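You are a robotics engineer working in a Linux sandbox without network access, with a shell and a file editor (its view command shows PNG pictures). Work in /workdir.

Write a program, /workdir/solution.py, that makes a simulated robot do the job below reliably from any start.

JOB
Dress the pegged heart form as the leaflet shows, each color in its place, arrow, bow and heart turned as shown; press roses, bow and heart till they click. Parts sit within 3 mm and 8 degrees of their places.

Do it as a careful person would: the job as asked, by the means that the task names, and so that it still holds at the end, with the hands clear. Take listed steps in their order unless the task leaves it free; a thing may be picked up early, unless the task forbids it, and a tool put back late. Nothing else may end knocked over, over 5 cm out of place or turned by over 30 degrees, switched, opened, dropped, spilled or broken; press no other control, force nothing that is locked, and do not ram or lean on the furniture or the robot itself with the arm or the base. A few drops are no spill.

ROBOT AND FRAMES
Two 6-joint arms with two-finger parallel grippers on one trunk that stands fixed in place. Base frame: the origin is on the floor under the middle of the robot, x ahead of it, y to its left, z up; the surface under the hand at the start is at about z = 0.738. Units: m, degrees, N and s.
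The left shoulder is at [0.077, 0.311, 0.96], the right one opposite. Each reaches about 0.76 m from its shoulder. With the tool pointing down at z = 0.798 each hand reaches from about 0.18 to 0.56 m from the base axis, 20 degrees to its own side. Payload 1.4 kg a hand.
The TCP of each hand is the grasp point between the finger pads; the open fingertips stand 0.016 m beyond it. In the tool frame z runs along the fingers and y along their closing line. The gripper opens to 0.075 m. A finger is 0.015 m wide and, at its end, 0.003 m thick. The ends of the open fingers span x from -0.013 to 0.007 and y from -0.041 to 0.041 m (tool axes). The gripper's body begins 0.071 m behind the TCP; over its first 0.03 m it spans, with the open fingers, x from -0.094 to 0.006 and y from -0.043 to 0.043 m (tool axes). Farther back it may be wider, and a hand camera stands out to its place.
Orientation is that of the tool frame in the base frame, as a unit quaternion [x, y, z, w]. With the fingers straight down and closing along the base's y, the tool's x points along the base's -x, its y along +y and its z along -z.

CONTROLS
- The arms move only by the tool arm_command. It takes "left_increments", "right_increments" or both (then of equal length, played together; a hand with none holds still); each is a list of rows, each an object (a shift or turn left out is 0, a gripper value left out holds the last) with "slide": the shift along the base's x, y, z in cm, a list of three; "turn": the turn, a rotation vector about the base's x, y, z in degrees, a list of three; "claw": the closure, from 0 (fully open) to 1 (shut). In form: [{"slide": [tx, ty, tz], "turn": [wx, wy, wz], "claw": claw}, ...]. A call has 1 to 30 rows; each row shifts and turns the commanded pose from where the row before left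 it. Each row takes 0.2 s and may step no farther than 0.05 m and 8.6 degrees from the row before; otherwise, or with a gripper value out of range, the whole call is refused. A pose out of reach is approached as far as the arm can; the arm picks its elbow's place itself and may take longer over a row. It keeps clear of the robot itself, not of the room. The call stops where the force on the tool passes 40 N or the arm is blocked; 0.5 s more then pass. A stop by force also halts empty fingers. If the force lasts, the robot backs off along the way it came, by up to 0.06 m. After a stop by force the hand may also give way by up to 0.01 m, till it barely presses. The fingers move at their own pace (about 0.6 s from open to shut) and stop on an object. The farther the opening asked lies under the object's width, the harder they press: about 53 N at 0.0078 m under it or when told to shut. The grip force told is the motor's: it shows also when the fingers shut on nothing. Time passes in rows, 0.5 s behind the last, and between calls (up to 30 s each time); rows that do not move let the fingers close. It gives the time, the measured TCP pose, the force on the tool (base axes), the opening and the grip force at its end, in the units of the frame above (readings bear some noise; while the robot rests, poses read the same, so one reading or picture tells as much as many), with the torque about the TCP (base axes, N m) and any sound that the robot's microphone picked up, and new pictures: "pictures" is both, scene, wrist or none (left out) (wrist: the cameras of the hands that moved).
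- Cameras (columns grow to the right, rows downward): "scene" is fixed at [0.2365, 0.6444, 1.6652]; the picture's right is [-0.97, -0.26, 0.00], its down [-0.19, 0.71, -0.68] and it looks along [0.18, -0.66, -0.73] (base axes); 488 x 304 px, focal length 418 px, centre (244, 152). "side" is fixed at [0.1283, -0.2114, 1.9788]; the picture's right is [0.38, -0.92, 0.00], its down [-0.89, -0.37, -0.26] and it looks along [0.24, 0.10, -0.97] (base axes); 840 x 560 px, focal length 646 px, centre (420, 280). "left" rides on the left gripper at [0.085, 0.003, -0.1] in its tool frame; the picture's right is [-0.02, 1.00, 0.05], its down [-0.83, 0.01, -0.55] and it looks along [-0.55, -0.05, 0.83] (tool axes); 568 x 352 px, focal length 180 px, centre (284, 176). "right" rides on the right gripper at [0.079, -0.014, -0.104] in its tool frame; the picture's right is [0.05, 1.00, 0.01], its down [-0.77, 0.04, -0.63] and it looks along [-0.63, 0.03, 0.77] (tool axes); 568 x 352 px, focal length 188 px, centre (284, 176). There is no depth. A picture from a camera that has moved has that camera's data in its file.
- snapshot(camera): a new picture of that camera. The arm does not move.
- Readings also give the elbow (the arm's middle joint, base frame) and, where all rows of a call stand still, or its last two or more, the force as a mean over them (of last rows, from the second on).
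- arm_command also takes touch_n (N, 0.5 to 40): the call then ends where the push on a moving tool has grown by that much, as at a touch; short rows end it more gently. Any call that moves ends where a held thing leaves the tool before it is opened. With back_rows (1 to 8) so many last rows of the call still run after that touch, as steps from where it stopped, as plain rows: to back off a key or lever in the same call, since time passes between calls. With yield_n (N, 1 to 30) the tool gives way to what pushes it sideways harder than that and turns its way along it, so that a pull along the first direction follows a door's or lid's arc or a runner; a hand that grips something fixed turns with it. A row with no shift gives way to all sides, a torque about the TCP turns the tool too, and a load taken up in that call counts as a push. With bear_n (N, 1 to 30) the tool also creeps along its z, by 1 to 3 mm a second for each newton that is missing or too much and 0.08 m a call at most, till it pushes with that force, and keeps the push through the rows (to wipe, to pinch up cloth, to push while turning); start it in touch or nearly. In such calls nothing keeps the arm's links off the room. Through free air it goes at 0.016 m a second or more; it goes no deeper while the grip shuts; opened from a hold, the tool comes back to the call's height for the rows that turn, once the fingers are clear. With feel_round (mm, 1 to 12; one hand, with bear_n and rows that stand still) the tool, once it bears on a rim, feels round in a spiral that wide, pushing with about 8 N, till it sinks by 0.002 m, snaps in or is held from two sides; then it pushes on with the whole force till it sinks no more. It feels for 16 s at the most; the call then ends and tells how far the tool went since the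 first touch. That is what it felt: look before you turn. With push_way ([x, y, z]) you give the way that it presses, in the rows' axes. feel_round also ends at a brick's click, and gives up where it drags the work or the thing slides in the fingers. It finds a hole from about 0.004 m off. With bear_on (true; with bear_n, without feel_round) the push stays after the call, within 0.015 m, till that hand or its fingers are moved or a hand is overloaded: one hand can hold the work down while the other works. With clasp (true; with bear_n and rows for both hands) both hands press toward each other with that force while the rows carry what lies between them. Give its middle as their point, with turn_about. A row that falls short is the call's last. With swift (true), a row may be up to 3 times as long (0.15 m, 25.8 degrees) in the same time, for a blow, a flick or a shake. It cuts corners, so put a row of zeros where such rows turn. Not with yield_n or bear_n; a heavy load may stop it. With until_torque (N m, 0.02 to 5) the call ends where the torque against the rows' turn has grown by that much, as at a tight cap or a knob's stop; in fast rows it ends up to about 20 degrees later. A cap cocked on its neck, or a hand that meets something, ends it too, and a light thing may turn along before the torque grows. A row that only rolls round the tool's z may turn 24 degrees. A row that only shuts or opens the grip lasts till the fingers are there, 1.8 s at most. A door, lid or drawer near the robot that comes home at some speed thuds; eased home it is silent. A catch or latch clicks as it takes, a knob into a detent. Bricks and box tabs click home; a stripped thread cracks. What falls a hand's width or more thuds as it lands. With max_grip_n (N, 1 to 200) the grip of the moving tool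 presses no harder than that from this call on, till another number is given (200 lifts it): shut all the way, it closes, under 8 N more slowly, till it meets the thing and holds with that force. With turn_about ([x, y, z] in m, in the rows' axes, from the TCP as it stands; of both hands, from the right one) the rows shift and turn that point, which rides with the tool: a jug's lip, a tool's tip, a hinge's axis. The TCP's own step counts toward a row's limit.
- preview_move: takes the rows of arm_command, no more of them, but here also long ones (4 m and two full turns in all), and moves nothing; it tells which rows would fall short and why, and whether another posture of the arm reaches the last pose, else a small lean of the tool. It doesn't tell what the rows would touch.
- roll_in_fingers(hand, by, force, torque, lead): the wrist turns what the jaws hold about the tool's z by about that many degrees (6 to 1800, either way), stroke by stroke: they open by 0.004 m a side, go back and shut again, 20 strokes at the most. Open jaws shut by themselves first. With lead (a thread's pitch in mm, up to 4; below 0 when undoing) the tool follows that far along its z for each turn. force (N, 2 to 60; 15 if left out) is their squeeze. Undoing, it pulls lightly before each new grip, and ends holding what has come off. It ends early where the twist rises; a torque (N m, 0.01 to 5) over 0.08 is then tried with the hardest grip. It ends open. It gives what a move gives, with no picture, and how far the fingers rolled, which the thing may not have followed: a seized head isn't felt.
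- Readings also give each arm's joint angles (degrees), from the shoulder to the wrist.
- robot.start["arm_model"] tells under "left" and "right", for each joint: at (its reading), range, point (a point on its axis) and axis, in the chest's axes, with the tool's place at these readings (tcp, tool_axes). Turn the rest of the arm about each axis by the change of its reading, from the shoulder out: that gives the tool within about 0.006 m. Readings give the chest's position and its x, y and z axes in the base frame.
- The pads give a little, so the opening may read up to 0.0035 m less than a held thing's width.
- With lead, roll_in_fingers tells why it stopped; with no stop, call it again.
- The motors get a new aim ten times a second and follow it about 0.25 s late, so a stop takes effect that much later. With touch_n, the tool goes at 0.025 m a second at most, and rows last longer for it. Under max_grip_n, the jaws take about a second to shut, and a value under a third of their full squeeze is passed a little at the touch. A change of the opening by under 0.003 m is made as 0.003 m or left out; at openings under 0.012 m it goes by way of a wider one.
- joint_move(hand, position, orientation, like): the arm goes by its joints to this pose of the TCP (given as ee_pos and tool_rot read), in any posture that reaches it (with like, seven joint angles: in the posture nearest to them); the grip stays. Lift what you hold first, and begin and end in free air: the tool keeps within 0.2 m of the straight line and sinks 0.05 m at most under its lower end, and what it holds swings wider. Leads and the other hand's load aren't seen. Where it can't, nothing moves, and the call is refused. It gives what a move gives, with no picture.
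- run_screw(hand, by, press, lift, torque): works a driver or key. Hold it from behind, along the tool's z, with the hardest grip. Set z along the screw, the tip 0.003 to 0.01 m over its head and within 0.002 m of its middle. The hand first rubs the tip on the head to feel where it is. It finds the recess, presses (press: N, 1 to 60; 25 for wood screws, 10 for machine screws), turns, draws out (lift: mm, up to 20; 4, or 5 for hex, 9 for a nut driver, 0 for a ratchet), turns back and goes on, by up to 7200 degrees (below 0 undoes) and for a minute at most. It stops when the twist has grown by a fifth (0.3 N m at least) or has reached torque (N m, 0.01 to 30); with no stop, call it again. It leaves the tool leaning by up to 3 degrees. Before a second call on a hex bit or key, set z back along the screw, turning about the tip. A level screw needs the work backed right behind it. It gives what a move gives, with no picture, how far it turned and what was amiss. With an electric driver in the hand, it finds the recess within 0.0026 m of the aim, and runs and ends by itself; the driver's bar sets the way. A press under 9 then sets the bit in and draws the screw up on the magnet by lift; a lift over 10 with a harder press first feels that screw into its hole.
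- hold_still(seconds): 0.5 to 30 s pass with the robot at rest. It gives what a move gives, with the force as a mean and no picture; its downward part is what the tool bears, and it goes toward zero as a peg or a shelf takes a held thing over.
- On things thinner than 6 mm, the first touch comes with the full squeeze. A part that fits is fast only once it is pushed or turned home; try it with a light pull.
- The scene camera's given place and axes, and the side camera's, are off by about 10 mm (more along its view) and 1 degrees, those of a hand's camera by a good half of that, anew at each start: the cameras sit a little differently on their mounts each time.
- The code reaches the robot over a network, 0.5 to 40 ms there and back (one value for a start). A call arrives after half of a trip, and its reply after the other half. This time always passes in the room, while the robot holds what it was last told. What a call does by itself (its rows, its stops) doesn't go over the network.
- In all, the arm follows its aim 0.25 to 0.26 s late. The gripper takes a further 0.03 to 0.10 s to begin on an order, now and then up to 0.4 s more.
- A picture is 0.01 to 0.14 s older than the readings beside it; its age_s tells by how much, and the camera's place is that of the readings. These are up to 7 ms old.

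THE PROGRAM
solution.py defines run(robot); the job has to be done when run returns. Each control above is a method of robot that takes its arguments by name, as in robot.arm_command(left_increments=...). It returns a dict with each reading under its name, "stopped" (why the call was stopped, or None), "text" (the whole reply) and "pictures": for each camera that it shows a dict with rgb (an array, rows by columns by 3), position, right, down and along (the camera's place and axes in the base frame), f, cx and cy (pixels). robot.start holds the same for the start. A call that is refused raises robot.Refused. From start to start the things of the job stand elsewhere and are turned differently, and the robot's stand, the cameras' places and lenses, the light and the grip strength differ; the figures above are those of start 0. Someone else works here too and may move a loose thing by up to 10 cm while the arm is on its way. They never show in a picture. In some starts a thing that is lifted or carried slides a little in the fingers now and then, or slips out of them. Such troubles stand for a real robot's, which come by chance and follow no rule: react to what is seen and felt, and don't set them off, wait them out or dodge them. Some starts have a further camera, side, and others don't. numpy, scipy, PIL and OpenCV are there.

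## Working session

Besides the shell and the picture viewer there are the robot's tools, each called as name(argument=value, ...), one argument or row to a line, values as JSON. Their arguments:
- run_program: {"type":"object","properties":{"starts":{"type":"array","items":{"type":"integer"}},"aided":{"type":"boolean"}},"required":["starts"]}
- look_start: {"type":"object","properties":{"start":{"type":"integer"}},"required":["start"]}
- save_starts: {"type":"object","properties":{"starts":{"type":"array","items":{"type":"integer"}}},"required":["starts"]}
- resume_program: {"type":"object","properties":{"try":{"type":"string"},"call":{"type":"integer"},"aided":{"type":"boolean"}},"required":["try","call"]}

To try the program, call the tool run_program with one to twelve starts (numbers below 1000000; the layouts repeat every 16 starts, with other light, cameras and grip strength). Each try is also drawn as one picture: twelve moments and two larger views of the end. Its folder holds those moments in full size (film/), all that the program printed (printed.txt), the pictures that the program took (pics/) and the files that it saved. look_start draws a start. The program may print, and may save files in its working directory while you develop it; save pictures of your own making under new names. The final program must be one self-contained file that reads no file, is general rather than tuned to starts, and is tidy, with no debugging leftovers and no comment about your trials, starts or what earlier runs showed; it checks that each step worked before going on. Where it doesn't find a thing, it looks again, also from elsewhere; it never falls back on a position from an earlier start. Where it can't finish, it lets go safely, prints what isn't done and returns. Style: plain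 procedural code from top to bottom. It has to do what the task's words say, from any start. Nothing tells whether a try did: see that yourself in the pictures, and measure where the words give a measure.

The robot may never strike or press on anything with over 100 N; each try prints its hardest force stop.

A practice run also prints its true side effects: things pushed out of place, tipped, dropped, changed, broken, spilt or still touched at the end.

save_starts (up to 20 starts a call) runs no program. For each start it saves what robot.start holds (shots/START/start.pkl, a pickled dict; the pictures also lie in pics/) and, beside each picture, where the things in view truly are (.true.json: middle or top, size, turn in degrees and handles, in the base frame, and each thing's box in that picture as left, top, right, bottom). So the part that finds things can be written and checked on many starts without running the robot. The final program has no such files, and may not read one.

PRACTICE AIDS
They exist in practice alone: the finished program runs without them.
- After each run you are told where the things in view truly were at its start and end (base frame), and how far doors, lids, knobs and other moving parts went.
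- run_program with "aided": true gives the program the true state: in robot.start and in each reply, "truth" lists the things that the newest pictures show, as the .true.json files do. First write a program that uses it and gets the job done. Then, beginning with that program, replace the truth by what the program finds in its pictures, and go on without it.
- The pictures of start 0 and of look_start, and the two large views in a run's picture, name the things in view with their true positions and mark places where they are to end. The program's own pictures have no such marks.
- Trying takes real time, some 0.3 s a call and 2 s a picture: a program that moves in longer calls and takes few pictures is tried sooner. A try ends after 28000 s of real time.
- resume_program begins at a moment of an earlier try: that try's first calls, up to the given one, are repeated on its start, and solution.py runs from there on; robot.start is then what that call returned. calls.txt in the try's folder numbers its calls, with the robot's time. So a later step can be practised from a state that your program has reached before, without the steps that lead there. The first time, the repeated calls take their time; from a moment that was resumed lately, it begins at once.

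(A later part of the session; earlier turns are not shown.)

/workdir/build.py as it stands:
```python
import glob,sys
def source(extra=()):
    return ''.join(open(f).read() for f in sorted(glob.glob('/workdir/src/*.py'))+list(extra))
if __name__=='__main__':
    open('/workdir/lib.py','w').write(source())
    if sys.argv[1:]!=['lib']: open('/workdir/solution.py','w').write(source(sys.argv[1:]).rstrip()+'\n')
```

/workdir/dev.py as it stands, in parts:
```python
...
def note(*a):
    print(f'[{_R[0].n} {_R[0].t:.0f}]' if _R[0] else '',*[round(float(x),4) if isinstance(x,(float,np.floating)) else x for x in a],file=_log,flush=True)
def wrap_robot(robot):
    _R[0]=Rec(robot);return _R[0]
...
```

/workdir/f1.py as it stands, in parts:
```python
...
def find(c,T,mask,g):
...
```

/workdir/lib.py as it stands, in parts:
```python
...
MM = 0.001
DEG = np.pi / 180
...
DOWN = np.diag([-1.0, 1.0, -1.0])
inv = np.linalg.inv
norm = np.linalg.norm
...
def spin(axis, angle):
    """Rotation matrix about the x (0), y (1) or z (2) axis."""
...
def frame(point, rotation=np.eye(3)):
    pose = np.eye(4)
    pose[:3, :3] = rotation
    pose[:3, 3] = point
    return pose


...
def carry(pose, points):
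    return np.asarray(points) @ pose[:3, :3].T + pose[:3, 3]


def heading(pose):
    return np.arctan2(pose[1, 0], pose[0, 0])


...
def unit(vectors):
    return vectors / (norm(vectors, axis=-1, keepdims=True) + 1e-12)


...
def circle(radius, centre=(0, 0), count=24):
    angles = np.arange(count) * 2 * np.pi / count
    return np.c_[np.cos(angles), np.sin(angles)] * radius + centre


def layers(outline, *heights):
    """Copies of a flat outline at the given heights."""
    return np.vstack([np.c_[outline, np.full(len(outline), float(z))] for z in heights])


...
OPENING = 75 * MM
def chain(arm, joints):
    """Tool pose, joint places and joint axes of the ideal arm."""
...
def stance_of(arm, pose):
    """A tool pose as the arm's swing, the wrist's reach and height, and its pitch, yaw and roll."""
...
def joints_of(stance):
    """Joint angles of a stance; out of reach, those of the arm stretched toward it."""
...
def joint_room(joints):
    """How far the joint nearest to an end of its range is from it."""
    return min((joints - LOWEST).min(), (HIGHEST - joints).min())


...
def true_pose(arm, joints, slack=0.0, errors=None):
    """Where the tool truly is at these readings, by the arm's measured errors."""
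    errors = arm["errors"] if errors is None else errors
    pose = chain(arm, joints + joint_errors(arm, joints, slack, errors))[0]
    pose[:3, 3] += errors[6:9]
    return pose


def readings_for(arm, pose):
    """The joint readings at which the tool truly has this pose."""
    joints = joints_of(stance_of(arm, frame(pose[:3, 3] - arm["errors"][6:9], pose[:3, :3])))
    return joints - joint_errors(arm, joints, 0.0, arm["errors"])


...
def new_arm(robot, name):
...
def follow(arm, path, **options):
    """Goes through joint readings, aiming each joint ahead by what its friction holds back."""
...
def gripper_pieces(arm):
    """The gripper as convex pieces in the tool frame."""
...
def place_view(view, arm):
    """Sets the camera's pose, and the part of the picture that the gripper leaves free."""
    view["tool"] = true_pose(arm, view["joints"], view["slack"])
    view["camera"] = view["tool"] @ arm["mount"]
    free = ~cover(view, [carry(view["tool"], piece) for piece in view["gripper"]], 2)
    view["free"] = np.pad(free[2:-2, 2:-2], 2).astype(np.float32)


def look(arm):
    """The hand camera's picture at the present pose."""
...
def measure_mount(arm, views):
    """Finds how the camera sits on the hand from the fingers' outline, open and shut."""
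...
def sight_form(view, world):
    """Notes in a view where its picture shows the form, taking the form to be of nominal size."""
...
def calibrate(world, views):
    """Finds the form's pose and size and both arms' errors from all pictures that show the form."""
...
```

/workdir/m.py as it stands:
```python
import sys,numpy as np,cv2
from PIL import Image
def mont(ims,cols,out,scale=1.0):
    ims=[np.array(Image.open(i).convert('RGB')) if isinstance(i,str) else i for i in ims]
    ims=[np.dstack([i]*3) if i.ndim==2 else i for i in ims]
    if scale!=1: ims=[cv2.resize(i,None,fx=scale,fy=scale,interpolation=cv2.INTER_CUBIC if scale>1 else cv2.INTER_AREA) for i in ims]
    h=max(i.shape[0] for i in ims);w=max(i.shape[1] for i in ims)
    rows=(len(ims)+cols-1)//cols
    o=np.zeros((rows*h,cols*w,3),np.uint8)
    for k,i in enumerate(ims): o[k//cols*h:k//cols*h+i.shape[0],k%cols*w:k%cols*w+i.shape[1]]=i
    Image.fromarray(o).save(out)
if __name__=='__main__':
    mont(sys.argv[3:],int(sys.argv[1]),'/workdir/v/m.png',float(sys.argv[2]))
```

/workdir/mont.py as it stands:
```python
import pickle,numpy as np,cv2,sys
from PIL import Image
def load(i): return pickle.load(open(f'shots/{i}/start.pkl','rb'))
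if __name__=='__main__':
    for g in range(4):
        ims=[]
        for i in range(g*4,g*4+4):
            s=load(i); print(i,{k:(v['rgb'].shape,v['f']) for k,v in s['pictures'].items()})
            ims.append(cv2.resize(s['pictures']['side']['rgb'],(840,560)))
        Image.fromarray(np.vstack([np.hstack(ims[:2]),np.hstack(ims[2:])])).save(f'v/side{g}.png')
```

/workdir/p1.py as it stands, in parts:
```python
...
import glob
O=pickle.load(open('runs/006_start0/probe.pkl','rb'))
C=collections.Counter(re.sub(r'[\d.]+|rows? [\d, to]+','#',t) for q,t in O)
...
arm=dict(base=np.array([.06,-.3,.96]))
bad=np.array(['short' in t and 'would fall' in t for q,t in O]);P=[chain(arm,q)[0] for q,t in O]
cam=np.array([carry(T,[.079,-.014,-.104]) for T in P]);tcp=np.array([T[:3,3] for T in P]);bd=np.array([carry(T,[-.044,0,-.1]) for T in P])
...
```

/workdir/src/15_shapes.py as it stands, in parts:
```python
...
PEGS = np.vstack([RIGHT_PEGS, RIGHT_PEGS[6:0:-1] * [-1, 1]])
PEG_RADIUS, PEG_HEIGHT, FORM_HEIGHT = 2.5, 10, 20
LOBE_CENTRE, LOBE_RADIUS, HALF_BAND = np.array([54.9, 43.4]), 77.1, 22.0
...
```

```bash
cd /workdir && cat > p2.py <<'E'
from lib import *
import pickle
from scipy.optimize import differential_evolution as de
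O=pickle.load(open('runs/006_start0/probe.pkl','rb'))
arm=dict(base=np.array([.06,-.3,.96]))
bad=np.array(['would fall' in t for q,t in O]);P=[chain(arm,q)[0] for q,t in O]
print(set(t[t.find(':'):][-70:] for q,t in O))
groups=[[[83,-8,-102]],[[40,-8,-125],[0,-8,-140]],[[-44,0,-90],[-44,25,-90],[-44,-25,-90]],[[-44,0,-130],[-44,0,-166]],[[0,0,0],[-20,0,-40]]]
X=[np.array([carry(T,np.array(g)*MM) for T in P]) for g in groups]
def d(z):
    o=[]
    for x,r in zip(X,[.02,*z[4:8]]):
        q=np.stack([x[...,0]-z[0],abs(x[...,1])-z[1],abs(x[...,2]-z[2])-z[3]],-1)
        o.append((norm(np.maximum(q,0),axis=-1)+np.minimum(q.max(-1),0)).min(1)-r)
    return np.array(o)
f=lambda z:(1/(1+np.exp(np.clip(-d(z).min(0)*np.where(bad,1,-1)/.002,-30,30)))).sum()
r=de(f,[(.05,.25),(.3,.55),(.8,.98),(.005,.15),(0,.06),(0,.09),(0,.09),(0,.05)],seed=0,maxiter=200,tol=1e-4)
print(r.x.round(3),r.fun,((d(r.x).min(0)<0)!=bad).sum(),np.sort(d(r.x).min(0)[bad])[-8:],np.sort(d(r.x).min(0)[~bad])[:8],np.bincount(d(r.x).argmin(0)[bad]))
E
python3 p2.py; python3 m.py 2 1.3 $(ls runs/006_start0/pics/*left.png | tail -2) shots/13/pics/000_scene.png shots/8/pics/000_scene.png
```

```text
{'4 m and 4.0 degrees; no clear posture reaches the last pose from here)', '3 m and 5.0 degrees; no clear posture reaches the last pose from here)', 'ith the tool turned by [1.0, 27.0, -12.0] degrees about the base axes)', ' with the tool turned by [3.0, 15.0, 0.0] degrees about the base axes)', '7 m and 1.0 degrees; no clear posture reaches the last pose from here)', 'with the tool turned by [-9.0, 28.0, 5.0] degrees about the base axes)', '4 m and 0.0 degrees; no clear posture reaches the last pose from here)', 'with the tool turned by [5.0, 29.0, -4.0] degrees about the base axes)', '7 m and 2.0 degrees; no clear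 posture reaches the last pose from here)', '2 m and 1.0 degrees; no clear posture reaches the last pose from here)', 'ith the tool turned by [-14.0, 3.0, -4.0] degrees about the base axes)', '8 m and 8.0 degrees; no clear posture reaches the last pose from here)', '3 m and 4.0 degrees; no clear posture reaches the last pose from here)', '9 m and 7.0 degrees; no clear posture reaches the last pose from here)', '7 m and 4.0 degrees; no clear posture reaches the last pose from here)', 'with the tool turned by [1.0, 14.0, -5.0] degrees about the base axes)', '7 m and 8.0 degrees; no clear posture reaches the last pose from here)', 'with the tool turned by [12.0, 10.0, 0.0] degrees about the base axes)', ' m and 20.0 degrees; no clear posture reaches the last pose from here)', '2 m and 8.0 degrees; no clear posture reaches the last pose from here)', '8 m and 6.0 degrees; no clear posture reaches the last pose from here)', 'ith the tool turned by [9.0, 24.0, -15.0] degrees about the base axes)', '3 m and 2.0 degrees; no clear posture reaches the last pose from here)', 'with the tool turned by [-6.0, 29.0, 3.0] degrees about the base axes)', '5 m and 9.0 degrees; no clear posture reaches the last pose from here)', 'with the tool turned by [-2.0, 30.0, 1.0] degrees about the base axes)', ' m and 10.0 degrees; no clear posture reaches the last pose from here)', '2 m and 4.0 degrees; no clear posture reaches the last pose from here)', '4 m and 3.0 degrees; no clear posture reaches the last pose from here)', 'th the tool turned by [-8.0, -13.0, -1.0] degrees about the base axes)', ' with the tool turned by [1.0, 15.0, 0.0] degrees about the base axes)', 'ith the tool turned by [-5.0, 14.0, -1.0] degrees about the base axes)', 'h', 'with the tool turned by [3.0, 14.0, -3.0] degrees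 about the base axes)', ' m and 24.0 degrees; no clear posture reaches the last pose from here)', 'with the tool turned by [-9.0, 29.0, 1.0] degrees about the base axes)', '1 m and 2.0 degrees; no clear posture reaches the last pose from here)', ' m and 18.0 degrees; no clear posture reaches the last pose from here)', ' m and 28.0 degrees; no clear posture reaches the last pose from here)', '6 m and 1.0 degrees; no clear posture reaches the last pose from here)', '7 m and 9.0 degrees; no clear posture reaches the last pose from here)', 'ith the tool turned by [-20.0, 22.0, 6.0] degrees about the base axes)', '2 m and 3.0 degrees; no clear posture reaches the last pose from here)', '5 m and 8.0 degrees; no clear posture reaches the last pose from here)', '4 m and 8.0 degrees; no clear posture reaches the last pose from here)', '1 m and 8.0 degrees; no clear posture reaches the last pose from here)', ' m and 13.0 degrees; no clear posture reaches the last pose from here)', ' m and 15.0 degrees; no clear posture reaches the last pose from here)', '9 m and 3.0 degrees; no clear posture reaches the last pose from here)', 'ith the tool turned by [-11.0, 9.0, -6.0] degrees about the base axes)', '2 m and 2.0 degrees; no clear posture reaches the last pose from here)', 'with the tool turned by [-2.0, 30.0, 4.0] degrees about the base axes)', 'ith the tool turned by [-5.0, 29.0, -3.0] degrees about the base axes)', '1 m and 3.0 degrees; no clear posture reaches the last pose from here)', ' m and 21.0 degrees; no clear posture reaches the last pose from here)', '3 m and 1.0 degrees; no clear posture reaches the last pose from here)', '4 m and 5.0 degrees; no clear posture reaches the last pose from here)', '3 m and 7.0 degrees; no clear posture reaches the last pose from here)', 'ith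 the tool turned by [-13.0, 5.0, -5.0] degrees about the base axes)', '9 m and 1.0 degrees; no clear posture reaches the last pose from here)', '6 m and 3.0 degrees; no clear posture reaches the last pose from here)', 'th the tool turned by [-12.0, -8.0, -6.0] degrees about the base axes)', '4 m and 7.0 degrees; no clear posture reaches the last pose from here)', 'with the tool turned by [13.0, 27.0, 1.0] degrees about the base axes)', '5 m and 4.0 degrees; no clear posture reaches the last pose from here)', ' m and 16.0 degrees; no clear posture reaches the last pose from here)', '3 m and 3.0 degrees; no clear posture reaches the last pose from here)', 'ith the tool turned by [-14.0, 6.0, -2.0] degrees about the base axes)', '9 m and 5.0 degrees; no clear posture reaches the last pose from here)', '7 m and 0.0 degrees; no clear posture reaches the last pose from here)', '8 m and 5.0 degrees; no clear posture reaches the last pose from here)', '6 m and 7.0 degrees; no clear posture reaches the last pose from here)', '8 m and 2.0 degrees; no clear posture reaches the last pose from here)', 'with the tool turned by [28.0, -4.0, 9.0] degrees about the base axes)', 'with the tool turned by [24.0, 18.0, 0.0] degrees about the base axes)', ' m and 26.0 degrees; no clear posture reaches the last pose from here)', 'with the tool turned by [-14.0, 5.0, 0.0] degrees about the base axes)', '1 m and 1.0 degrees; no clear posture reaches the last pose from here)', 'with the tool turned by [-12.0, 8.0, 5.0] degrees about the base axes)', '4 m and 1.0 degrees; no clear posture reaches the last pose from here)', '1 m and 9.0 degrees; no clear posture reaches the last pose from here)', '2 m and 6.0 degrees; no clear posture reaches the last pose from here)', 'th the tool turned by [-10.0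, 11.0, -4.0] degrees about the base axes)', '1 m and 5.0 degrees; no clear posture reaches the last pose from here)', ' m and 12.0 degrees; no clear posture reaches the last pose from here)', '6 m and 5.0 degrees; no clear posture reaches the last pose from here)', '7 m and 6.0 degrees; no clear posture reaches the last pose from here)', '8 m and 3.0 degrees; no clear posture reaches the last pose from here)', 'ith the tool turned by [-5.0, 13.0, -5.0] degrees about the base axes)', '8 m and 1.0 degrees; no clear posture reaches the last pose from here)', ' m and 11.0 degrees; no clear posture reaches the last pose from here)', '9 m and 9.0 degrees; no clear posture reaches the last pose from here)', ' m and 33.0 degrees; no clear posture reaches the last pose from here)', '3 m and 6.0 degrees; no clear posture reaches the last pose from here)', '9 m and 8.0 degrees; no clear posture reaches the last pose from here)', 'ith the tool turned by [-3.0, 13.0, -7.0] degrees about the base axes)'}
[0.15  0.426 0.829 0.008 0.056 0.078 0.047 0.048] 24.694353317771355 23 [0.01201181 0.01411068 0.01445318 0.01970373 0.04112052 0.04598476
 0.04747617 0.0529202 ] [-4.79936611e-02 -2.04755213e-02 -3.27304544e-03 -2.34116665e-03
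 -2.23661220e-03 -1.82900870e-03  8.36435171e-05  1.35409174e-03] [  2   1  26   0 106]
```

View /workdir/v/m.png

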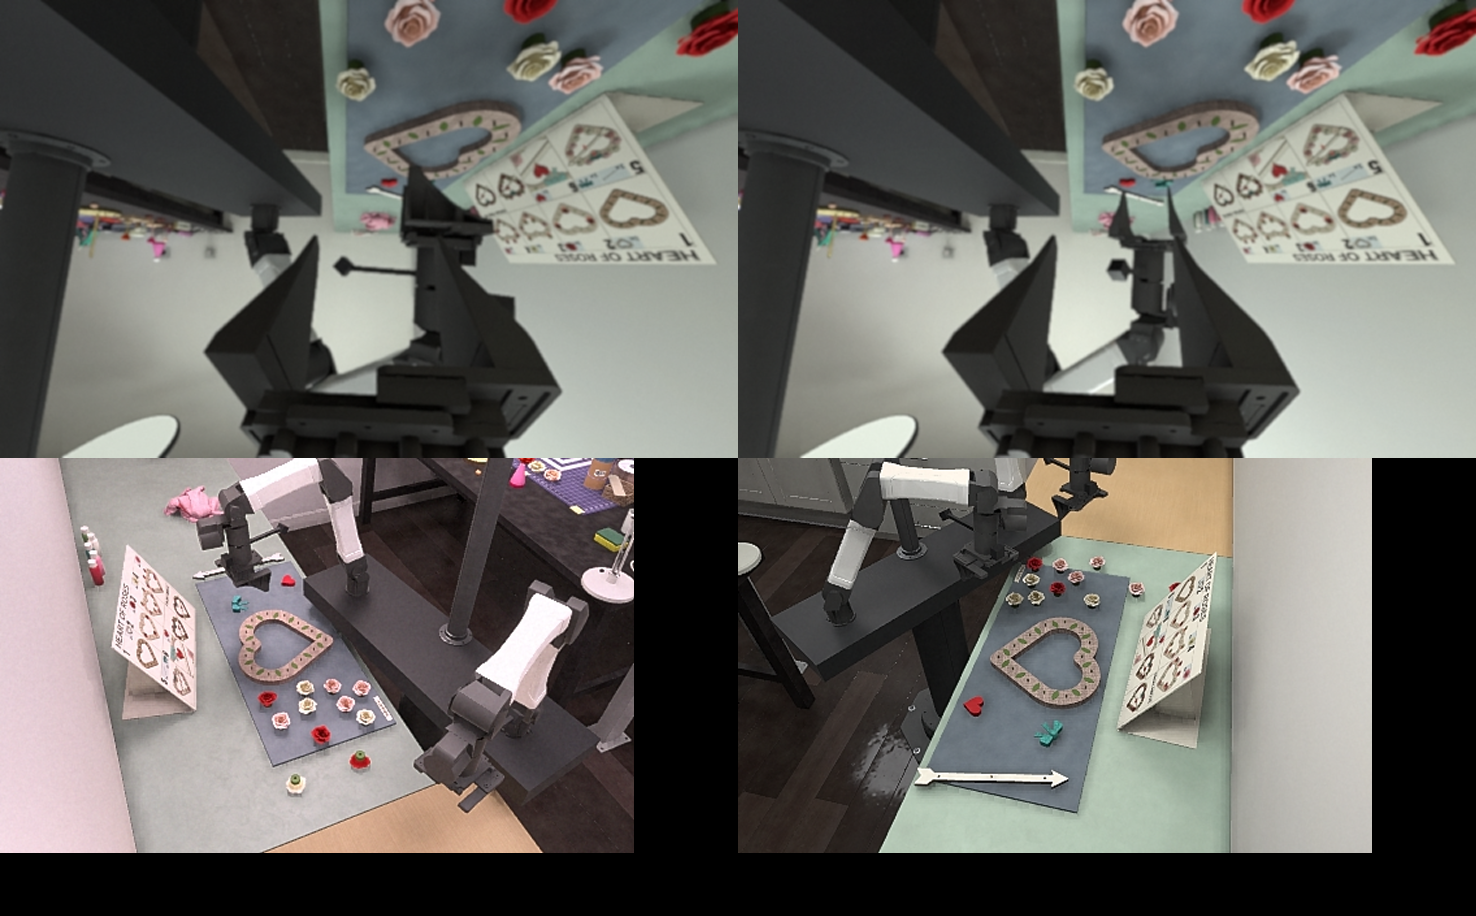

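```bash
cd /workdir && cat > p3.py <<'E'
from lib import *
from mont import load
np.set_printoptions(precision=3,suppress=True)
def ray(i,c,u,v):
    p=load(i)['pictures'][c];return np.array(p['position']),unit(np.array(p['along'])+(u-p['cx'])/p['f']*np.array(p['right'])+(v-p['cy'])/p['f']*np.array(p['down']))
def tri(R):
    A=sum(np.eye(3)-np.outer(d,d) for p,d in R);b=sum((np.eye(3)-np.outer(d,d))@p for p,d in R);x=np.linalg.solve(A,b);return x,[norm(np.cross(x-p,d)).round(3) for p,d in R]
s=lambda u,v,c:((u-738*c)/1.3,(v-458)/1.3)
print(tri([ray(0,'side',553,499),ray(13,'scene',*s(340,562,0)),ray(8,'scene',*s(818,662,1))]))
print(tri([ray(0,'side',553,499),ray(13,'scene',*s(304,576,0)),ray(8,'scene',*s(818,662,1))]))
print(tri([ray(0,'side',105,297),ray(13,'scene',*s(558,781,0)),ray(8,'scene',*s(1061,520,1))]))
E
python3 p3.py; sed -i '/^print(set/d' p2.py; sed -i 's/\[(.05,.25),(.3,.55),(.8,.98),(.005,.15)/[(.15,.2),(.4,.46),(.87,.885),(.015,.03)/' p2.py; python3 p2.py
```

```text
(array([ 0.122, -0.418,  0.861]), [np.float64(0.033), np.float64(0.055), np.float64(0.033)])
(array([ 0.163, -0.433,  0.851]), [np.float64(0.017), np.float64(0.017), np.float64(0.014)])
(array([0.149, 0.441, 0.852]), [np.float64(0.028), np.float64(0.033), np.float64(0.008)])
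[0.155 0.415 0.87  0.015 0.055 0.062 0.021 0.008] 38.23152584825611 36 [0.01246222 0.01736457 0.01816519 0.0266138  0.03428947 0.03915371
 0.04065922 0.05736375] [-0.02835905 -0.02443863 -0.02371235 -0.02121678 -0.01997489 -0.01883611
 -0.01730639 -0.01306644] [ 5 13 85  0 32]
```

```bash
cd /workdir && cat > p2.py <<'E'
from lib import *
import pickle
from scipy.optimize import differential_evolution as de
np.set_printoptions(precision=3,suppress=True)
O=pickle.load(open('runs/006_start0/probe.pkl','rb'))
arm=dict(base=np.array([.06,-.3,.96]),width=.075,side=-1)
bad=np.array(['would fall' in t for q,t in O]);P=[chain(arm,q)[0] for q,t in O]
G=gripper_pieces(arm)
def dense(p): return np.array([a+(b-a)*t for a,b in itertools.combinations(p,2) for t in(0,.33,.66,1)])
groups=[np.array([[79,-14,-104]])*MM,np.linspace([79,-14,-104],[-20,0,-115],6)*MM,np.unique(np.vstack([dense(g) for g in G[:4]]).round(3),axis=0),np.unique(dense(G[5]),axis=0)]
X=[np.array([carry(T,g) for T in P]).astype(np.float32) for g in groups]
X=[np.take_along_axis(x,np.argsort(x[...,0]+np.maximum(abs(x[...,2]-.83)-.03,0)+np.maximum(abs(x[...,1])-.43,0),1)[:,:40,None],1) for x in X]
B=[np.hypot(x[...,0]-.06,x[...,1]+.3).min(1) for x in X]
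def d(z):
    o=[]
    for x,r,b in zip(X,[z[4],z[5],z[6],z[7]],B):
        q=np.stack([x[...,0]-z[0],abs(x[...,1])-z[1],abs(x[...,2]-z[2])-z[3]],-1)
        o.append((norm(np.maximum(q,0),axis=-1)+np.minimum(q.max(-1),0)).min(1)-r)
    return np.array(o+[B[0]-z[8]])
f=lambda z:(1/(1+np.exp(np.clip(-d(z).min(0)*np.where(bad,1,-1)/.002,-30,30)))).sum()
r=de(f,[(.12,.2),(.38,.48),(.8,.88),(.005,.05),(0,.06),(0,.06),(0,.03),(0,.05),(0,.1)],seed=0,maxiter=100,tol=1e-4)
print(r.x.round(3),r.fun,((d(r.x).min(0)<0)!=bad).sum(),np.sort(d(r.x).min(0)[bad])[-8:],np.sort(d(r.x).min(0)[~bad])[:8],np.bincount(d(r.x).argmin(0)[bad]))
E
python3 p2.py
```

```text
[0.145 0.417 0.814 0.036 0.017 0.007 0.016 0.032 0.067] 13.175183503877626 9 [-0.     0.     0.007  0.014  0.019  0.027  0.044  0.05 ] [-0.004 -0.     0.     0.     0.003  0.003  0.003  0.003] [  3   0 107  16   9]
```

```bash
cd /workdir && cat >> src/15_shapes.py <<'E'
# A part's frame lies in its bottom face, at its hole; the arrow's lies under its peg, with x toward the head.
# Its shape is a list of convex pieces, each with the name of the map in which it stands out.
HEART_LOBE = np.array([[6, -18], [21.9, -2.4], [24.8, 3.7], [25.5, 7], [25.2, 10.4], [24, 13.6], [22, 16.5],
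                       [19.2, 18.7], [16, 20], [12.5, 20.2], [9.2, 19.4], [6.2, 17.8], [3.8, 15.7], [2, 13.1],
                       [0, 7], [0, -18]])
BOW_LOOP = np.array([[7.9, 5.8], [29.5, 7.1], [34.5, -4.3], [29.7, -17.7], [8, -4]])
BOW_TAIL = np.array([[9.6, -8.2], [25, -39], [16.6, -36], [13.1, -43.8], [2.1, -10.8]])
FEATHER = np.array([[-156.4, 0], [-168.3, 19.4], [-139.7, 19.4], [-127.8, 8.2], [-127.8, 0]])
SHAFT = np.linspace(-127.8, 132.2, 9)
ARROW_TOP, ARROW_HOLES = 11.7, np.array([[116.0, 0], [-116.0, 0]])
SHAPES = {
    "rose": [("dark green", layers(circle(11.5), 0, 14.1)),
             ("pale", np.vstack([layers(circle(r), z) for r, z in ((11.5, 14.1), (21.7, 28.6), (17.6, 33.2), (7, 38))]))],
    "heart": [("red", layers(outline, 0, 15))
              for outline in (HEART_LOBE, HEART_LOBE * [-1, 1], [[6, -18], [-6, -18], [0, -25.6], [0, 0]])],
    "bow": [("teal", np.vstack([layers(circle(10.45), 0, 16.5), layers(circle(6.4), 22)]))]
    + [("teal", layers(BOW_LOOP * [side, 1], 0, 16.5)) for side in (1, -1)]
    + [("teal", layers(BOW_TAIL[corners] * [side, 1], 1, 2.2))
       for side in (1, -1) for corners in ([0, 1, 2, 4], [0, 2, 3, 4])],
    "arrow": [("pale", layers([[a, 8.2], [b, 8.2], [a, -8.2], [b, -8.2]], ARROW_TOP)) for a, b in zip(SHAFT, SHAFT[1:])]
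    + [("pale", layers(outline, ARROW_TOP))
       for outline in (FEATHER, FEATHER * [1, -1], [[132.2, 20.2], [132.2, -20.2], [168.2, 0]])]
    + [("dark", layers(circle(2.8, hole), ARROW_TOP + 0.01)) for hole in ARROW_HOLES]}

E
python3 - <<'E'
import numpy as np
P=np.array([[0, -120.6], [40.2, -80.4], [80.4, -40.2], [119.3, 1.1], [131.2, 55.3]])
d=P[4]-P[2]*[-1,1];print(np.hypot(*d),np.degrees(np.arctan2(d[1],d[0])),(P[4]+P[2]*[-1,1])/2)
E
```

```text
232.15255759952333 24.29076333541294 [25.4   7.55]
```

```bash
cd /workdir && cat >> src/15_shapes.py <<'E'
# The room that a part takes, as round-ended bars: the two ends, the radius, bottom and top.
BULK = {"rose": [((0, 0), (0, 0), 12, 0, 38), ((0, 0), (0, 0), 18, 16, 36), ((0, 0), (0, 0), 22.5, 22, 33)],
        "heart": [((-12, 7), (12, 7), 13.5, 0, 15), ((0, -14), (0, 0), 12, 0, 15)],
        "bow": [((-22, -5), (22, -5), 13, 0, 17), ((0, 0), (0, 0), 10.5, 0, 22), ((-13, -32), (13, -32), 12, 0, 2.5)],
        "arrow": [((-160, 0), (160, 0), 8.2, 0, 12), ((-152, 0), (-143, 0), 22, 0, 12), ((142, 0), (142, 0), 21, 0, 12),
                  ((0, 0), (0, 0), 2.5, 0, 21)],
        "form": [(a, b, HALF_BAND, -FORM_HEIGHT, 0) for a, b in zip(PEGS, np.roll(PEGS, 1, 0))]
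        + [(peg, peg, PEG_RADIUS, 0, PEG_HEIGHT) for peg in PEGS]}

E
cat > src/25_space.py <<'E'

# ---------------------------------------------------------------- keeping clear

def tool_turn(yaw, tilt=0.0, bank=0.0):
    """The hand pointing down and facing the yaw, with its fingers tilted ahead and banked sideways."""
    return spin(2, yaw) @ spin(0, bank) @ spin(1, -tilt) @ DOWN


def bearing(arm, point):
    return np.arctan2(point[1] - arm["base"][1], point[0] - arm["base"][0])


def block(pose, half_sizes, radius=0.0):
    """An obstacle: a box, widened by a radius along its x and y."""
    return np.r_[inv(pose)[:3].ravel(), half_sizes, radius]


def blocks_of(kind, pose, scale):
    blocks = []
    for a, b, radius, bottom, top in BULK[kind]:
        run, size = np.subtract(b, a), scale * MM
        middle = frame(np.r_[a + run / 2, (bottom + top) / 2] * size, spin(2, np.arctan2(run[1], run[0])))
        blocks.append(block(pose @ middle, np.array([norm(run), 0, top - bottom]) * size / 2, radius * size))
    return blocks


def gaps_to(blocks, balls):
    """For each ball (x, y, z, radius), its distance from the nearest block."""
    blocks = np.asarray(blocks)
    local = blocks[:, :12].reshape(-1, 3, 4) @ np.c_[balls[:, :3], np.ones(len(balls))].T
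    x, y, z = (np.abs(local) - blocks[:, 12:15, None]).transpose(1, 0, 2)
    flat = np.hypot(x.clip(0), y.clip(0)) + np.maximum(x, y).clip(None, 0) - blocks[:, 15:]
    return (np.hypot(flat.clip(0), z.clip(0)) + np.maximum(flat, z).clip(None, 0)).min(0) - balls[:, 3]


def finger_balls():
    z = np.array([16, 8, 0, -8, -16, -26, -36, -46, -56, -70])
    thick, back = np.interp(-z, [-16, 6, 16, 51, 56], [3, 5, 7, 22, 24]), np.interp(-z, [-16, 31, 65], [-8, -45, -68])
    edge = np.interp(-z, [31, 72], [3, 24])
    corners = [(8 + 0 * z, 0 * z), (8 + 0 * z, thick), (back, 0 * z), (back, edge), (4 + back / 2, (thick + edge) / 2)]
    return np.vstack([np.c_[x, y, z, 0 * z] for x, y in corners]) * MM


FINGER = finger_balls()
PALM = np.array([[x, y, -91, 20] for x in (-14, -44, -74) for y in (-34, 0, 34)]
                + [[-44, 0, -130, 32], [-44, 0, -166, 45], [20, 0, -112, 12], [50, 0, -108, 12]]) * MM


def arm_balls(arm, joints, width):
    """The arm and its hand as balls."""
    pose = true_pose(arm, joints)
    finger = FINGER + [0, width / 2, 0, 0]
    hand = np.vstack([finger, finger * [1, -1, 1, 1], PALM, np.r_[arm["mount"][:3, 3], 20 * MM]])
    _, shoulder, elbow, wrist = chain(arm, joints)[1][:4]
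    limbs = np.vstack([np.linspace(shoulder, elbow, 5)[3:], np.linspace(elbow, wrist, 5)[1:]])
    return np.vstack([np.c_[carry(pose, hand[:, :3]), hand[:, 3]], np.c_[limbs, np.full(len(limbs), 50 * MM)]])


def part_balls(kind, pose, scale):
    """Points on a part's surface."""
    points = np.vstack([layers(circle(radius, centre, 8), bottom, top) for a, b, radius, bottom, top in BULK[kind]
                        for centre in np.linspace(a, b, 1 + int(norm(np.subtract(a, b)) / 20))])
    return np.c_[carry(pose, points * scale * MM), np.zeros(len(points))]


def obstacles(world, arm, apart_from=()):
    """All that an arm has to keep clear of."""
    other = world["arms"]["left" if arm["name"] == "right" else "right"]
    chest = (arm["base"] + other["base"]) / 2
    blocks = [block(frame([0, 0, world["table"] - 0.5]), [2, 2, 0.5]),
              block(frame(chest - [0.06, 0, 0.13]), [0.16, 0.435, 0.036]),
              block(frame(chest - [0.06, 0, 0]), [0, 0, 1], 0.04)] + world["furniture"]
    blocks += [block(frame(each["base"] - [0, 0, 0.03]), [0, 0, 0.08], 0.05) for each in (arm, other)]
    if not any(thing is other for thing in apart_from):
        balls = arm_balls(other, other["joints"], other["width"])[2 * len(FINGER):]
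        blocks += [block(frame(ball[:3]), [0, 0, ball[3]], ball[3]) for ball in balls]
        blocks.append(block(other["pose"] @ frame([-0.02, 0, -0.028]), [0.03, 0.055, 0.044]))
    if "scale" in world:
        blocks += blocks_of("form", world["form"], world["scale"])
    for part in world["parts"]:
        if part is not arm["load"] and not any(part is thing for thing in apart_from):
            blocks += blocks_of(part["kind"], part["pose"], world["scale"])
    return np.array(blocks)


def clearance(world, arm, blocks, joints, width):
    balls = arm_balls(arm, joints, width)
    if arm["load"]:
        balls = np.vstack([balls, part_balls(arm["load"]["kind"], true_pose(arm, joints) @ arm["grip"], world["scale"])])
    return gaps_to(blocks, balls).min()


def stance_path(arm, stances):
    """Joint readings, a row apart, along straight lines between stances."""
    path = []
    for a, b in zip(stances, stances[1:]):
        rows = max(np.hypot((b[0] - a[0]) * (max(a[1], b[1]) + 0.05), norm(b[1:3] - a[1:3])) / 0.04,
                   (abs(b[0] - a[0] + b[5] - a[5]) + norm(b[3:5] - a[3:5])) / (7.5 * DEG))
        for share in np.linspace(0, 1, int(np.ceil(rows)) + 1)[1:]:
            stance = a + (b - a) * share
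            stance[1] = min(stance[1], np.sqrt(max(0.5155 ** 2 - stance[2] ** 2, 0)))
            path.append(joints_of(stance))
    return path


def travel(world, arm, goal, width=None, rest=1, **options):
    """Takes the hand through free air to a pose: directly, or else up, across and down."""
    blocks, span = obstacles(world, arm), max(arm["width"], width or 0)
    ends = [stance_of(arm, chain(arm, joints)[0]) for joints in (arm["joints"], readings_for(arm, goal))]
    heights = [pose[2, 3] - world["table"] for pose in (arm["pose"], goal)]
    best = None
    for height, reach in ((0, 1), (0.14, 1), (0.19, 1), (0.19, 0.3), (0.25, 0.25), (0.32, 0.22)):
        above = [end + np.eye(6)[2] * max(height - now, 0) for end, now in zip(ends, heights)]
        drawn_in = [np.r_[end[0], min(end[1], reach), end[2:]] for end in above]
        across = stance_path(arm, [above[0], drawn_in[0], drawn_in[1], above[1]])
        path = stance_path(arm, [ends[0], above[0]]) + across + stance_path(arm, [above[1], ends[1]])
        checks = [joints_of(above[0])] + across
        checks += [(a + b) / 2 for a, b in zip(checks, checks[1:])]
        room = min(clearance(world, arm, blocks, joints, span) for joints in checks)
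        if best is None or room > best[0] + 2 * MM:
            best = room, path
        if room > 0.022:
            break
    path = [arm["joints"]] + best[1]
    if len(path) > 1:
        path.insert(-1, 0.3 * path[-2] + 0.7 * path[-1])
        path.insert(1, 0.6 * path[0] + 0.4 * path[1])
    return follow(arm, path[1:] or path, width=width, rest=rest, **options)


def park(world, arm):
    point = arm["base"] + [0.19, 0.2 * arm["side"], 0.03]
    if norm(arm["pose"][:3, 3] - point) > 0.04:
        travel(world, arm, frame(point, tool_turn(bearing(arm, point))), rest=0)

E
cat > src/45_survey.py <<'E'

def viewpoint(arm, target, distance, rotation, ahead=22 * DEG):
    """The tool pose at which the camera sees a point, that far ahead of the tool's own direction."""
    way = np.array([-np.sin(ahead), 0, np.cos(ahead)])
    return frame(target - rotation @ (arm["mount"][:3, 3] + distance * way), rotation)


def usable(world, arm, blocks, pose, margin):
    joints = readings_for(arm, pose)
    return joint_room(joints) > 3 * DEG and clearance(world, arm, blocks, joints, OPENING) > margin


def look_round(world, arm):
    """Pictures of the table from high up and near the shoulder, with the fingers open and shut by turns."""
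    views = []
    for index, swing in enumerate(np.array([-60, -35, -10, 15, 45]) * DEG * arm["side"]):
        point = arm["base"] + [0.27 * np.cos(swing), 0.27 * np.sin(swing), 0.04]
        travel(world, arm, frame(point, tool_turn(swing, 5 * DEG)), OPENING * (1 - index % 2), rest=3, picture=True)
        views.append(look(arm))
    return views


def study_form(world, arm, count=11):
    """Pictures of the form from many sides."""
    chance, blocks, poses = np.random.default_rng(1), obstacles(world, arm), []
    for _ in range(3000):
        target = carry(world["form"], np.r_[chance.uniform(-0.06, 0.06, 2), 0])
        turn = tool_turn(*(chance.uniform([-70, -20, -22], [70, 35, 22]) * DEG + [bearing(arm, target), 0, 0]))
        pose = viewpoint(arm, target, chance.uniform(0.22, 0.45), turn)
        low, beyond = pose[2, 3] < world["form"][2, 3] + 0.09, carry(inv(world["form"]), pose[:3, 3])[1] > 0.06
        if not low and not beyond and usable(world, arm, blocks, pose, 0.03):
            poses.append(pose)
        if len(poses) == 2 * count:
            break
    poses, views = sorted(poses, key=lambda pose: norm(pose[:3, 3] - world["form"][:3, 3]))[:count], []
    while poses:
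        nearest = np.argmin([np.abs(readings_for(arm, pose) - arm["joints"]).max() for pose in poses])
        travel(world, arm, poses.pop(nearest), rest=3, picture=True)
        views.append(look(arm))
    return views


def get_bearings(robot):
    """Finds the form and measures both arms and their cameras against it."""
    arms = {name: new_arm(robot, name) for name in ("left", "right")}
    world = dict(arms=arms, form=frame([0, 0, TABLE_HEIGHT + 0.028]), table=TABLE_HEIGHT + 0.04, furniture=[], parts=[])
    views = []
    for arm in arms.values():
        seen = look_round(world, arm)
        measure_mount(arm, seen)
        for view in seen:
            place_view(view, arm)
        views += seen
    if not sum(sight_form(view, world) for view in views):
        return None
    for arm in (arms["right"], arms["left"]):
        calibrate(world, views)
        seen = study_form(world, arm)
        for view in seen:
            sight_form(view, world)
        views += seen
        park(world, arm)
    world["misfit"] = calibrate(world, views)
    world["table"], world["views"] = world["board"] - BOARD_THICKNESS, views
    return world

E
cat >> src/15_shapes.py <<'E'
TABLE_HEIGHT, BOARD_THICKNESS = 0.738, 8.7 * MM    # the first is only a guess to begin the measuring with

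E
cat >> dev.py <<'E'
def save_world(world,name):
    w=dict(world,arms={k:dict(a,robot=None,picture=None) for k,a in world['arms'].items()})
    for v in w.get('views',[]): v['maps']={}
    _pk.dump(w,open(f'{name}.pkl','wb'));note('saved',name)
def load_world(robot,path):
    w=_pk.load(open(path,'rb'))
    for a in w['arms'].values(): a['robot']=robot
    return w
E
cat > e2.py <<'E'
def run(robot):
    robot=wrap_robot(robot);t=_time.time()
    world=get_bearings(robot)
    print(robot.n,robot.t,_time.time()-t,_time.process_time(),world['misfit'],''.join('F' if 'sighting' in v else '.' for v in world['views']),world['form'][:3,3]*1e3,heading(world['form'])/DEG,world['scale'])
    for a in world['arms'].values():note(a['errors']/np.r_[[DEG]*6,[MM]*3,[DEG]*4])
    save_world(world,'w0')
E
python3 build.py dev.py e2.py
```

```text
(no output)
```

run_program(
  starts=[0,8,13],
  aided=true,
)

```text
start 0: the program ran to its end; ended at 102 s after 34 calls; force stops 0; side effects: none; picture: runs/007_start0/film.png
truly, at the start (base frame, m): pegged heart form middle [0.439, -0.225, 0.761], turned -104.0 degrees; cupid arrow middle [0.414, -0.603, 0.757], turned -45.0 degrees; pop-on rose middle [0.673, 0.02, 0.757], turned -16.0 degrees; pop-on rose middle [0.517, 0.12, 0.765], turned 49.0 degrees; pop-on rose middle [0.466, 0.075, 0.765], turned -39.0 degrees; pop-on rose middle [0.307, -0.019, 0.765], turned 101.0 degrees; pop-on rose middle [0.58, 0.139, 0.765], turned 92.0 degrees; pop-on rose middle [0.509, 0.004, 0.765], turned 112.0 degrees; pop-on rose middle [0.447, 0.154, 0.765], turned -172.0 degrees; pop-on rose middle [0.367, 0.056, 0.765], turned -142.0 degrees; pop-on rose middle [0.469, 0.23, 0.757], turned -117.0 degrees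; pop-on rose middle [0.568, -0.017, 0.765], turned -125.0 degrees; pop-on rose middle [0.376, 0.142, 0.765], turned -144.0 degrees; ribbon bow middle [0.468, -0.448, 0.755], turned -119.0 degrees; pop-on heart middle [0.368, -0.436, 0.754], turned 29.0 degrees; wreath project board middle [0.436, -0.214, 0.743], turned -99.0 degrees
truly, at the end (base frame, m): pegged heart form middle [0.439, -0.225, 0.761], turned -104.0 degrees; cupid arrow middle [0.414, -0.603, 0.757], turned -45.0 degrees; pop-on rose middle [0.673, 0.02, 0.757], turned -16.0 degrees; pop-on rose middle [0.517, 0.12, 0.765], turned 49.0 degrees; pop-on rose middle [0.466, 0.075, 0.765], turned -39.0 degrees; pop-on rose middle [0.307, -0.019, 0.765], turned 101.0 degrees; pop-on rose middle [0.58, 0.139, 0.765], turned 92.0 degrees; pop-on rose middle [0.509, 0.004, 0.765], turned 112.0 degrees; pop-on rose middle [0.447, 0.154, 0.765], turned -172.0 degrees; pop-on rose middle [0.367, 0.056, 0.765], turned -142.0 degrees; pop-on rose middle [0.469, 0.23, 0.757], turned -117.0 degrees; pop-on rose middle [0.568, -0.017, 0.765], turned -125.0 degrees; pop-on rose middle [0.376, 0.142, 0.765], turned -144.0 degrees; ribbon bow middle [0.468, -0.448, 0.755], turned -119.0 degrees; pop-on heart middle [0.368, -0.436, 0.754], turned 29.0 degrees; wreath project board middle [0.436, -0.214, 0.743], turned -99.0 degrees
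34 101.7 61.37545347213745 4.156660608 0.5886799519200152 .....FFFF.FFFFFFFFFFFFFFFFFFFFFF [ 445.25 -223.9   766.8 ] -104.20946009752784 0.9643688449311879

start 8: the program ran to its end; ended at 65 s after 34 calls; force stops 0; side effects: none; picture: runs/007_start8/film.png
truly, at the start (base frame, m): pegged heart form middle [0.491, 0.018, 0.767], turned -46.0 degrees; cupid arrow middle [0.651, -0.314, 0.763], turned 42.0 degrees; pop-on rose middle [0.325, 0.244, 0.771], turned 23.0 degrees; pop-on rose middle [0.586, 0.499, 0.762], turned 129.0 degrees; pop-on rose middle [0.191, 0.282, 0.771], turned -170.0 degrees; pop-on rose middle [0.24, 0.217, 0.771], turned -21.0 degrees; pop-on rose middle [0.308, 0.17, 0.771], turned -161.0 degrees; pop-on rose middle [0.267, 0.12, 0.771], turned -36.0 degrees; pop-on rose middle [0.437, 0.274, 0.771], turned 74.0 degrees; pop-on rose middle [0.332, 0.32, 0.771], turned -150.0 degrees; pop-on rose middle [0.322, 0.432, 0.762], turned -146.0 degrees; pop-on rose middle [0.496, 0.413, 0.762], turned -56.0 degrees; pop-on rose middle [0.255, 0.331, 0.771], turned -20.0 degrees; ribbon bow middle [0.661, -0.145, 0.761], turned -80.0 degrees; pop-on heart middle [0.473, -0.213, 0.76], turned -28.0 degrees; wreath project board middle [0.483, 0.021, 0.748], turned -60.0 degrees
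truly, at the end (base frame, m): pegged heart form middle [0.491, 0.018, 0.767], turned -46.0 degrees; cupid arrow middle [0.651, -0.314, 0.763], turned 42.0 degrees; pop-on rose middle [0.325, 0.244, 0.771], turned 23.0 degrees; pop-on rose middle [0.586, 0.499, 0.762], turned 129.0 degrees; pop-on rose middle [0.191, 0.282, 0.771], turned -170.0 degrees; pop-on rose middle [0.24, 0.217, 0.771], turned -21.0 degrees; pop-on rose middle [0.308, 0.17, 0.771], turned -161.0 degrees; pop-on rose middle [0.267, 0.12, 0.771], turned -36.0 degrees; pop-on rose middle [0.437, 0.274, 0.771], turned 74.0 degrees; pop-on rose middle [0.332, 0.32, 0.771], turned -150.0 degrees; pop-on rose middle [0.322, 0.432, 0.762], turned -146.0 degrees; pop-on rose middle [0.496, 0.413, 0.762], turned -56.0 degrees; pop-on rose middle [0.255, 0.331, 0.771], turned -20.0 degrees; ribbon bow middle [0.661, -0.145, 0.761], turned -80.0 degrees; pop-on heart middle [0.473, -0.213, 0.76], turned -28.0 degrees; wreath project board middle [0.483, 0.021, 0.748], turned -60.0 degrees
34 65.2 44.73174333572388 4.719566082 0.5349215588576485 FFFF.F..F.FFFFFFFFFFFFFFFFFFFFFF [490.09   4.4  777.2 ] -47.4795316943296 1.0201219458337616

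start 13: the program ran to its end; ended at 101 s after 34 calls; force stops 0; side effects: none; picture: runs/007_start13/film.png
truly, at the start (base frame, m): pegged heart form middle [0.301, -0.311, 0.759], turned -119.0 degrees; cupid arrow middle [0.231, -0.739, 0.746], turned -11.0 degrees; pop-on rose middle [0.402, 0.019, 0.763], turned -25.0 degrees; pop-on rose middle [0.455, -0.153, 0.763], turned -161.0 degrees; pop-on rose middle [0.359, 0.121, 0.755], turned 106.0 degrees; pop-on rose middle [0.279, 0.038, 0.763], turned 102.0 degrees; pop-on rose middle [0.523, 0.091, 0.755], turned -87.0 degrees; pop-on rose middle [0.354, -0.13, 0.763], turned 33.0 degrees; pop-on rose middle [0.381, -0.075, 0.763], turned -85.0 degrees; pop-on rose middle [0.289, -0.095, 0.763], turned -118.0 degrees; pop-on rose middle [0.463, -0.07, 0.763], turned 53.0 degrees; pop-on rose middle [0.296, -0.025, 0.763], turned 3.0 degrees; pop-on rose middle [0.229, -0.045, 0.763], turned 2.0 degrees; ribbon bow middle [0.327, -0.554, 0.753], turned -121.0 degrees; pop-on heart middle [0.139, -0.563, 0.752], turned 116.0 degrees; wreath project board middle [0.303, -0.326, 0.74], turned -101.0 degrees
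truly, at the end (base frame, m): pegged heart form middle [0.301, -0.311, 0.759], turned -119.0 degrees; cupid arrow middle [0.231, -0.739, 0.746], turned -11.0 degrees; pop-on rose middle [0.402, 0.019, 0.763], turned -25.0 degrees; pop-on rose middle [0.455, -0.153, 0.763], turned -161.0 degrees; pop-on rose middle [0.359, 0.121, 0.755], turned 106.0 degrees; pop-on rose middle [0.279, 0.038, 0.763], turned 102.0 degrees; pop-on rose middle [0.523, 0.091, 0.755], turned -87.0 degrees; pop-on rose middle [0.354, -0.13, 0.763], turned 33.0 degrees; pop-on rose middle [0.381, -0.075, 0.763], turned -85.0 degrees; pop-on rose middle [0.289, -0.095, 0.763], turned -118.0 degrees; pop-on rose middle [0.463, -0.07, 0.763], turned 53.0 degrees; pop-on rose middle [0.296, -0.025, 0.763], turned 3.0 degrees; pop-on rose middle [0.229, -0.045, 0.763], turned 2.0 degrees; ribbon bow middle [0.327, -0.554, 0.753], turned -121.0 degrees; pop-on heart middle [0.139, -0.563, 0.752], turned 116.0 degrees; wreath project board middle [0.303, -0.326, 0.74], turned -101.0 degrees
34 100.5 61.389586448669434 3.873906467 0.8104522457540364 ......FFFFFFFFFFFFFFFFFFFFFFFF.. [ 298.43 -313.55  765.14] -119.78465825119243 0.9615532068258992
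```

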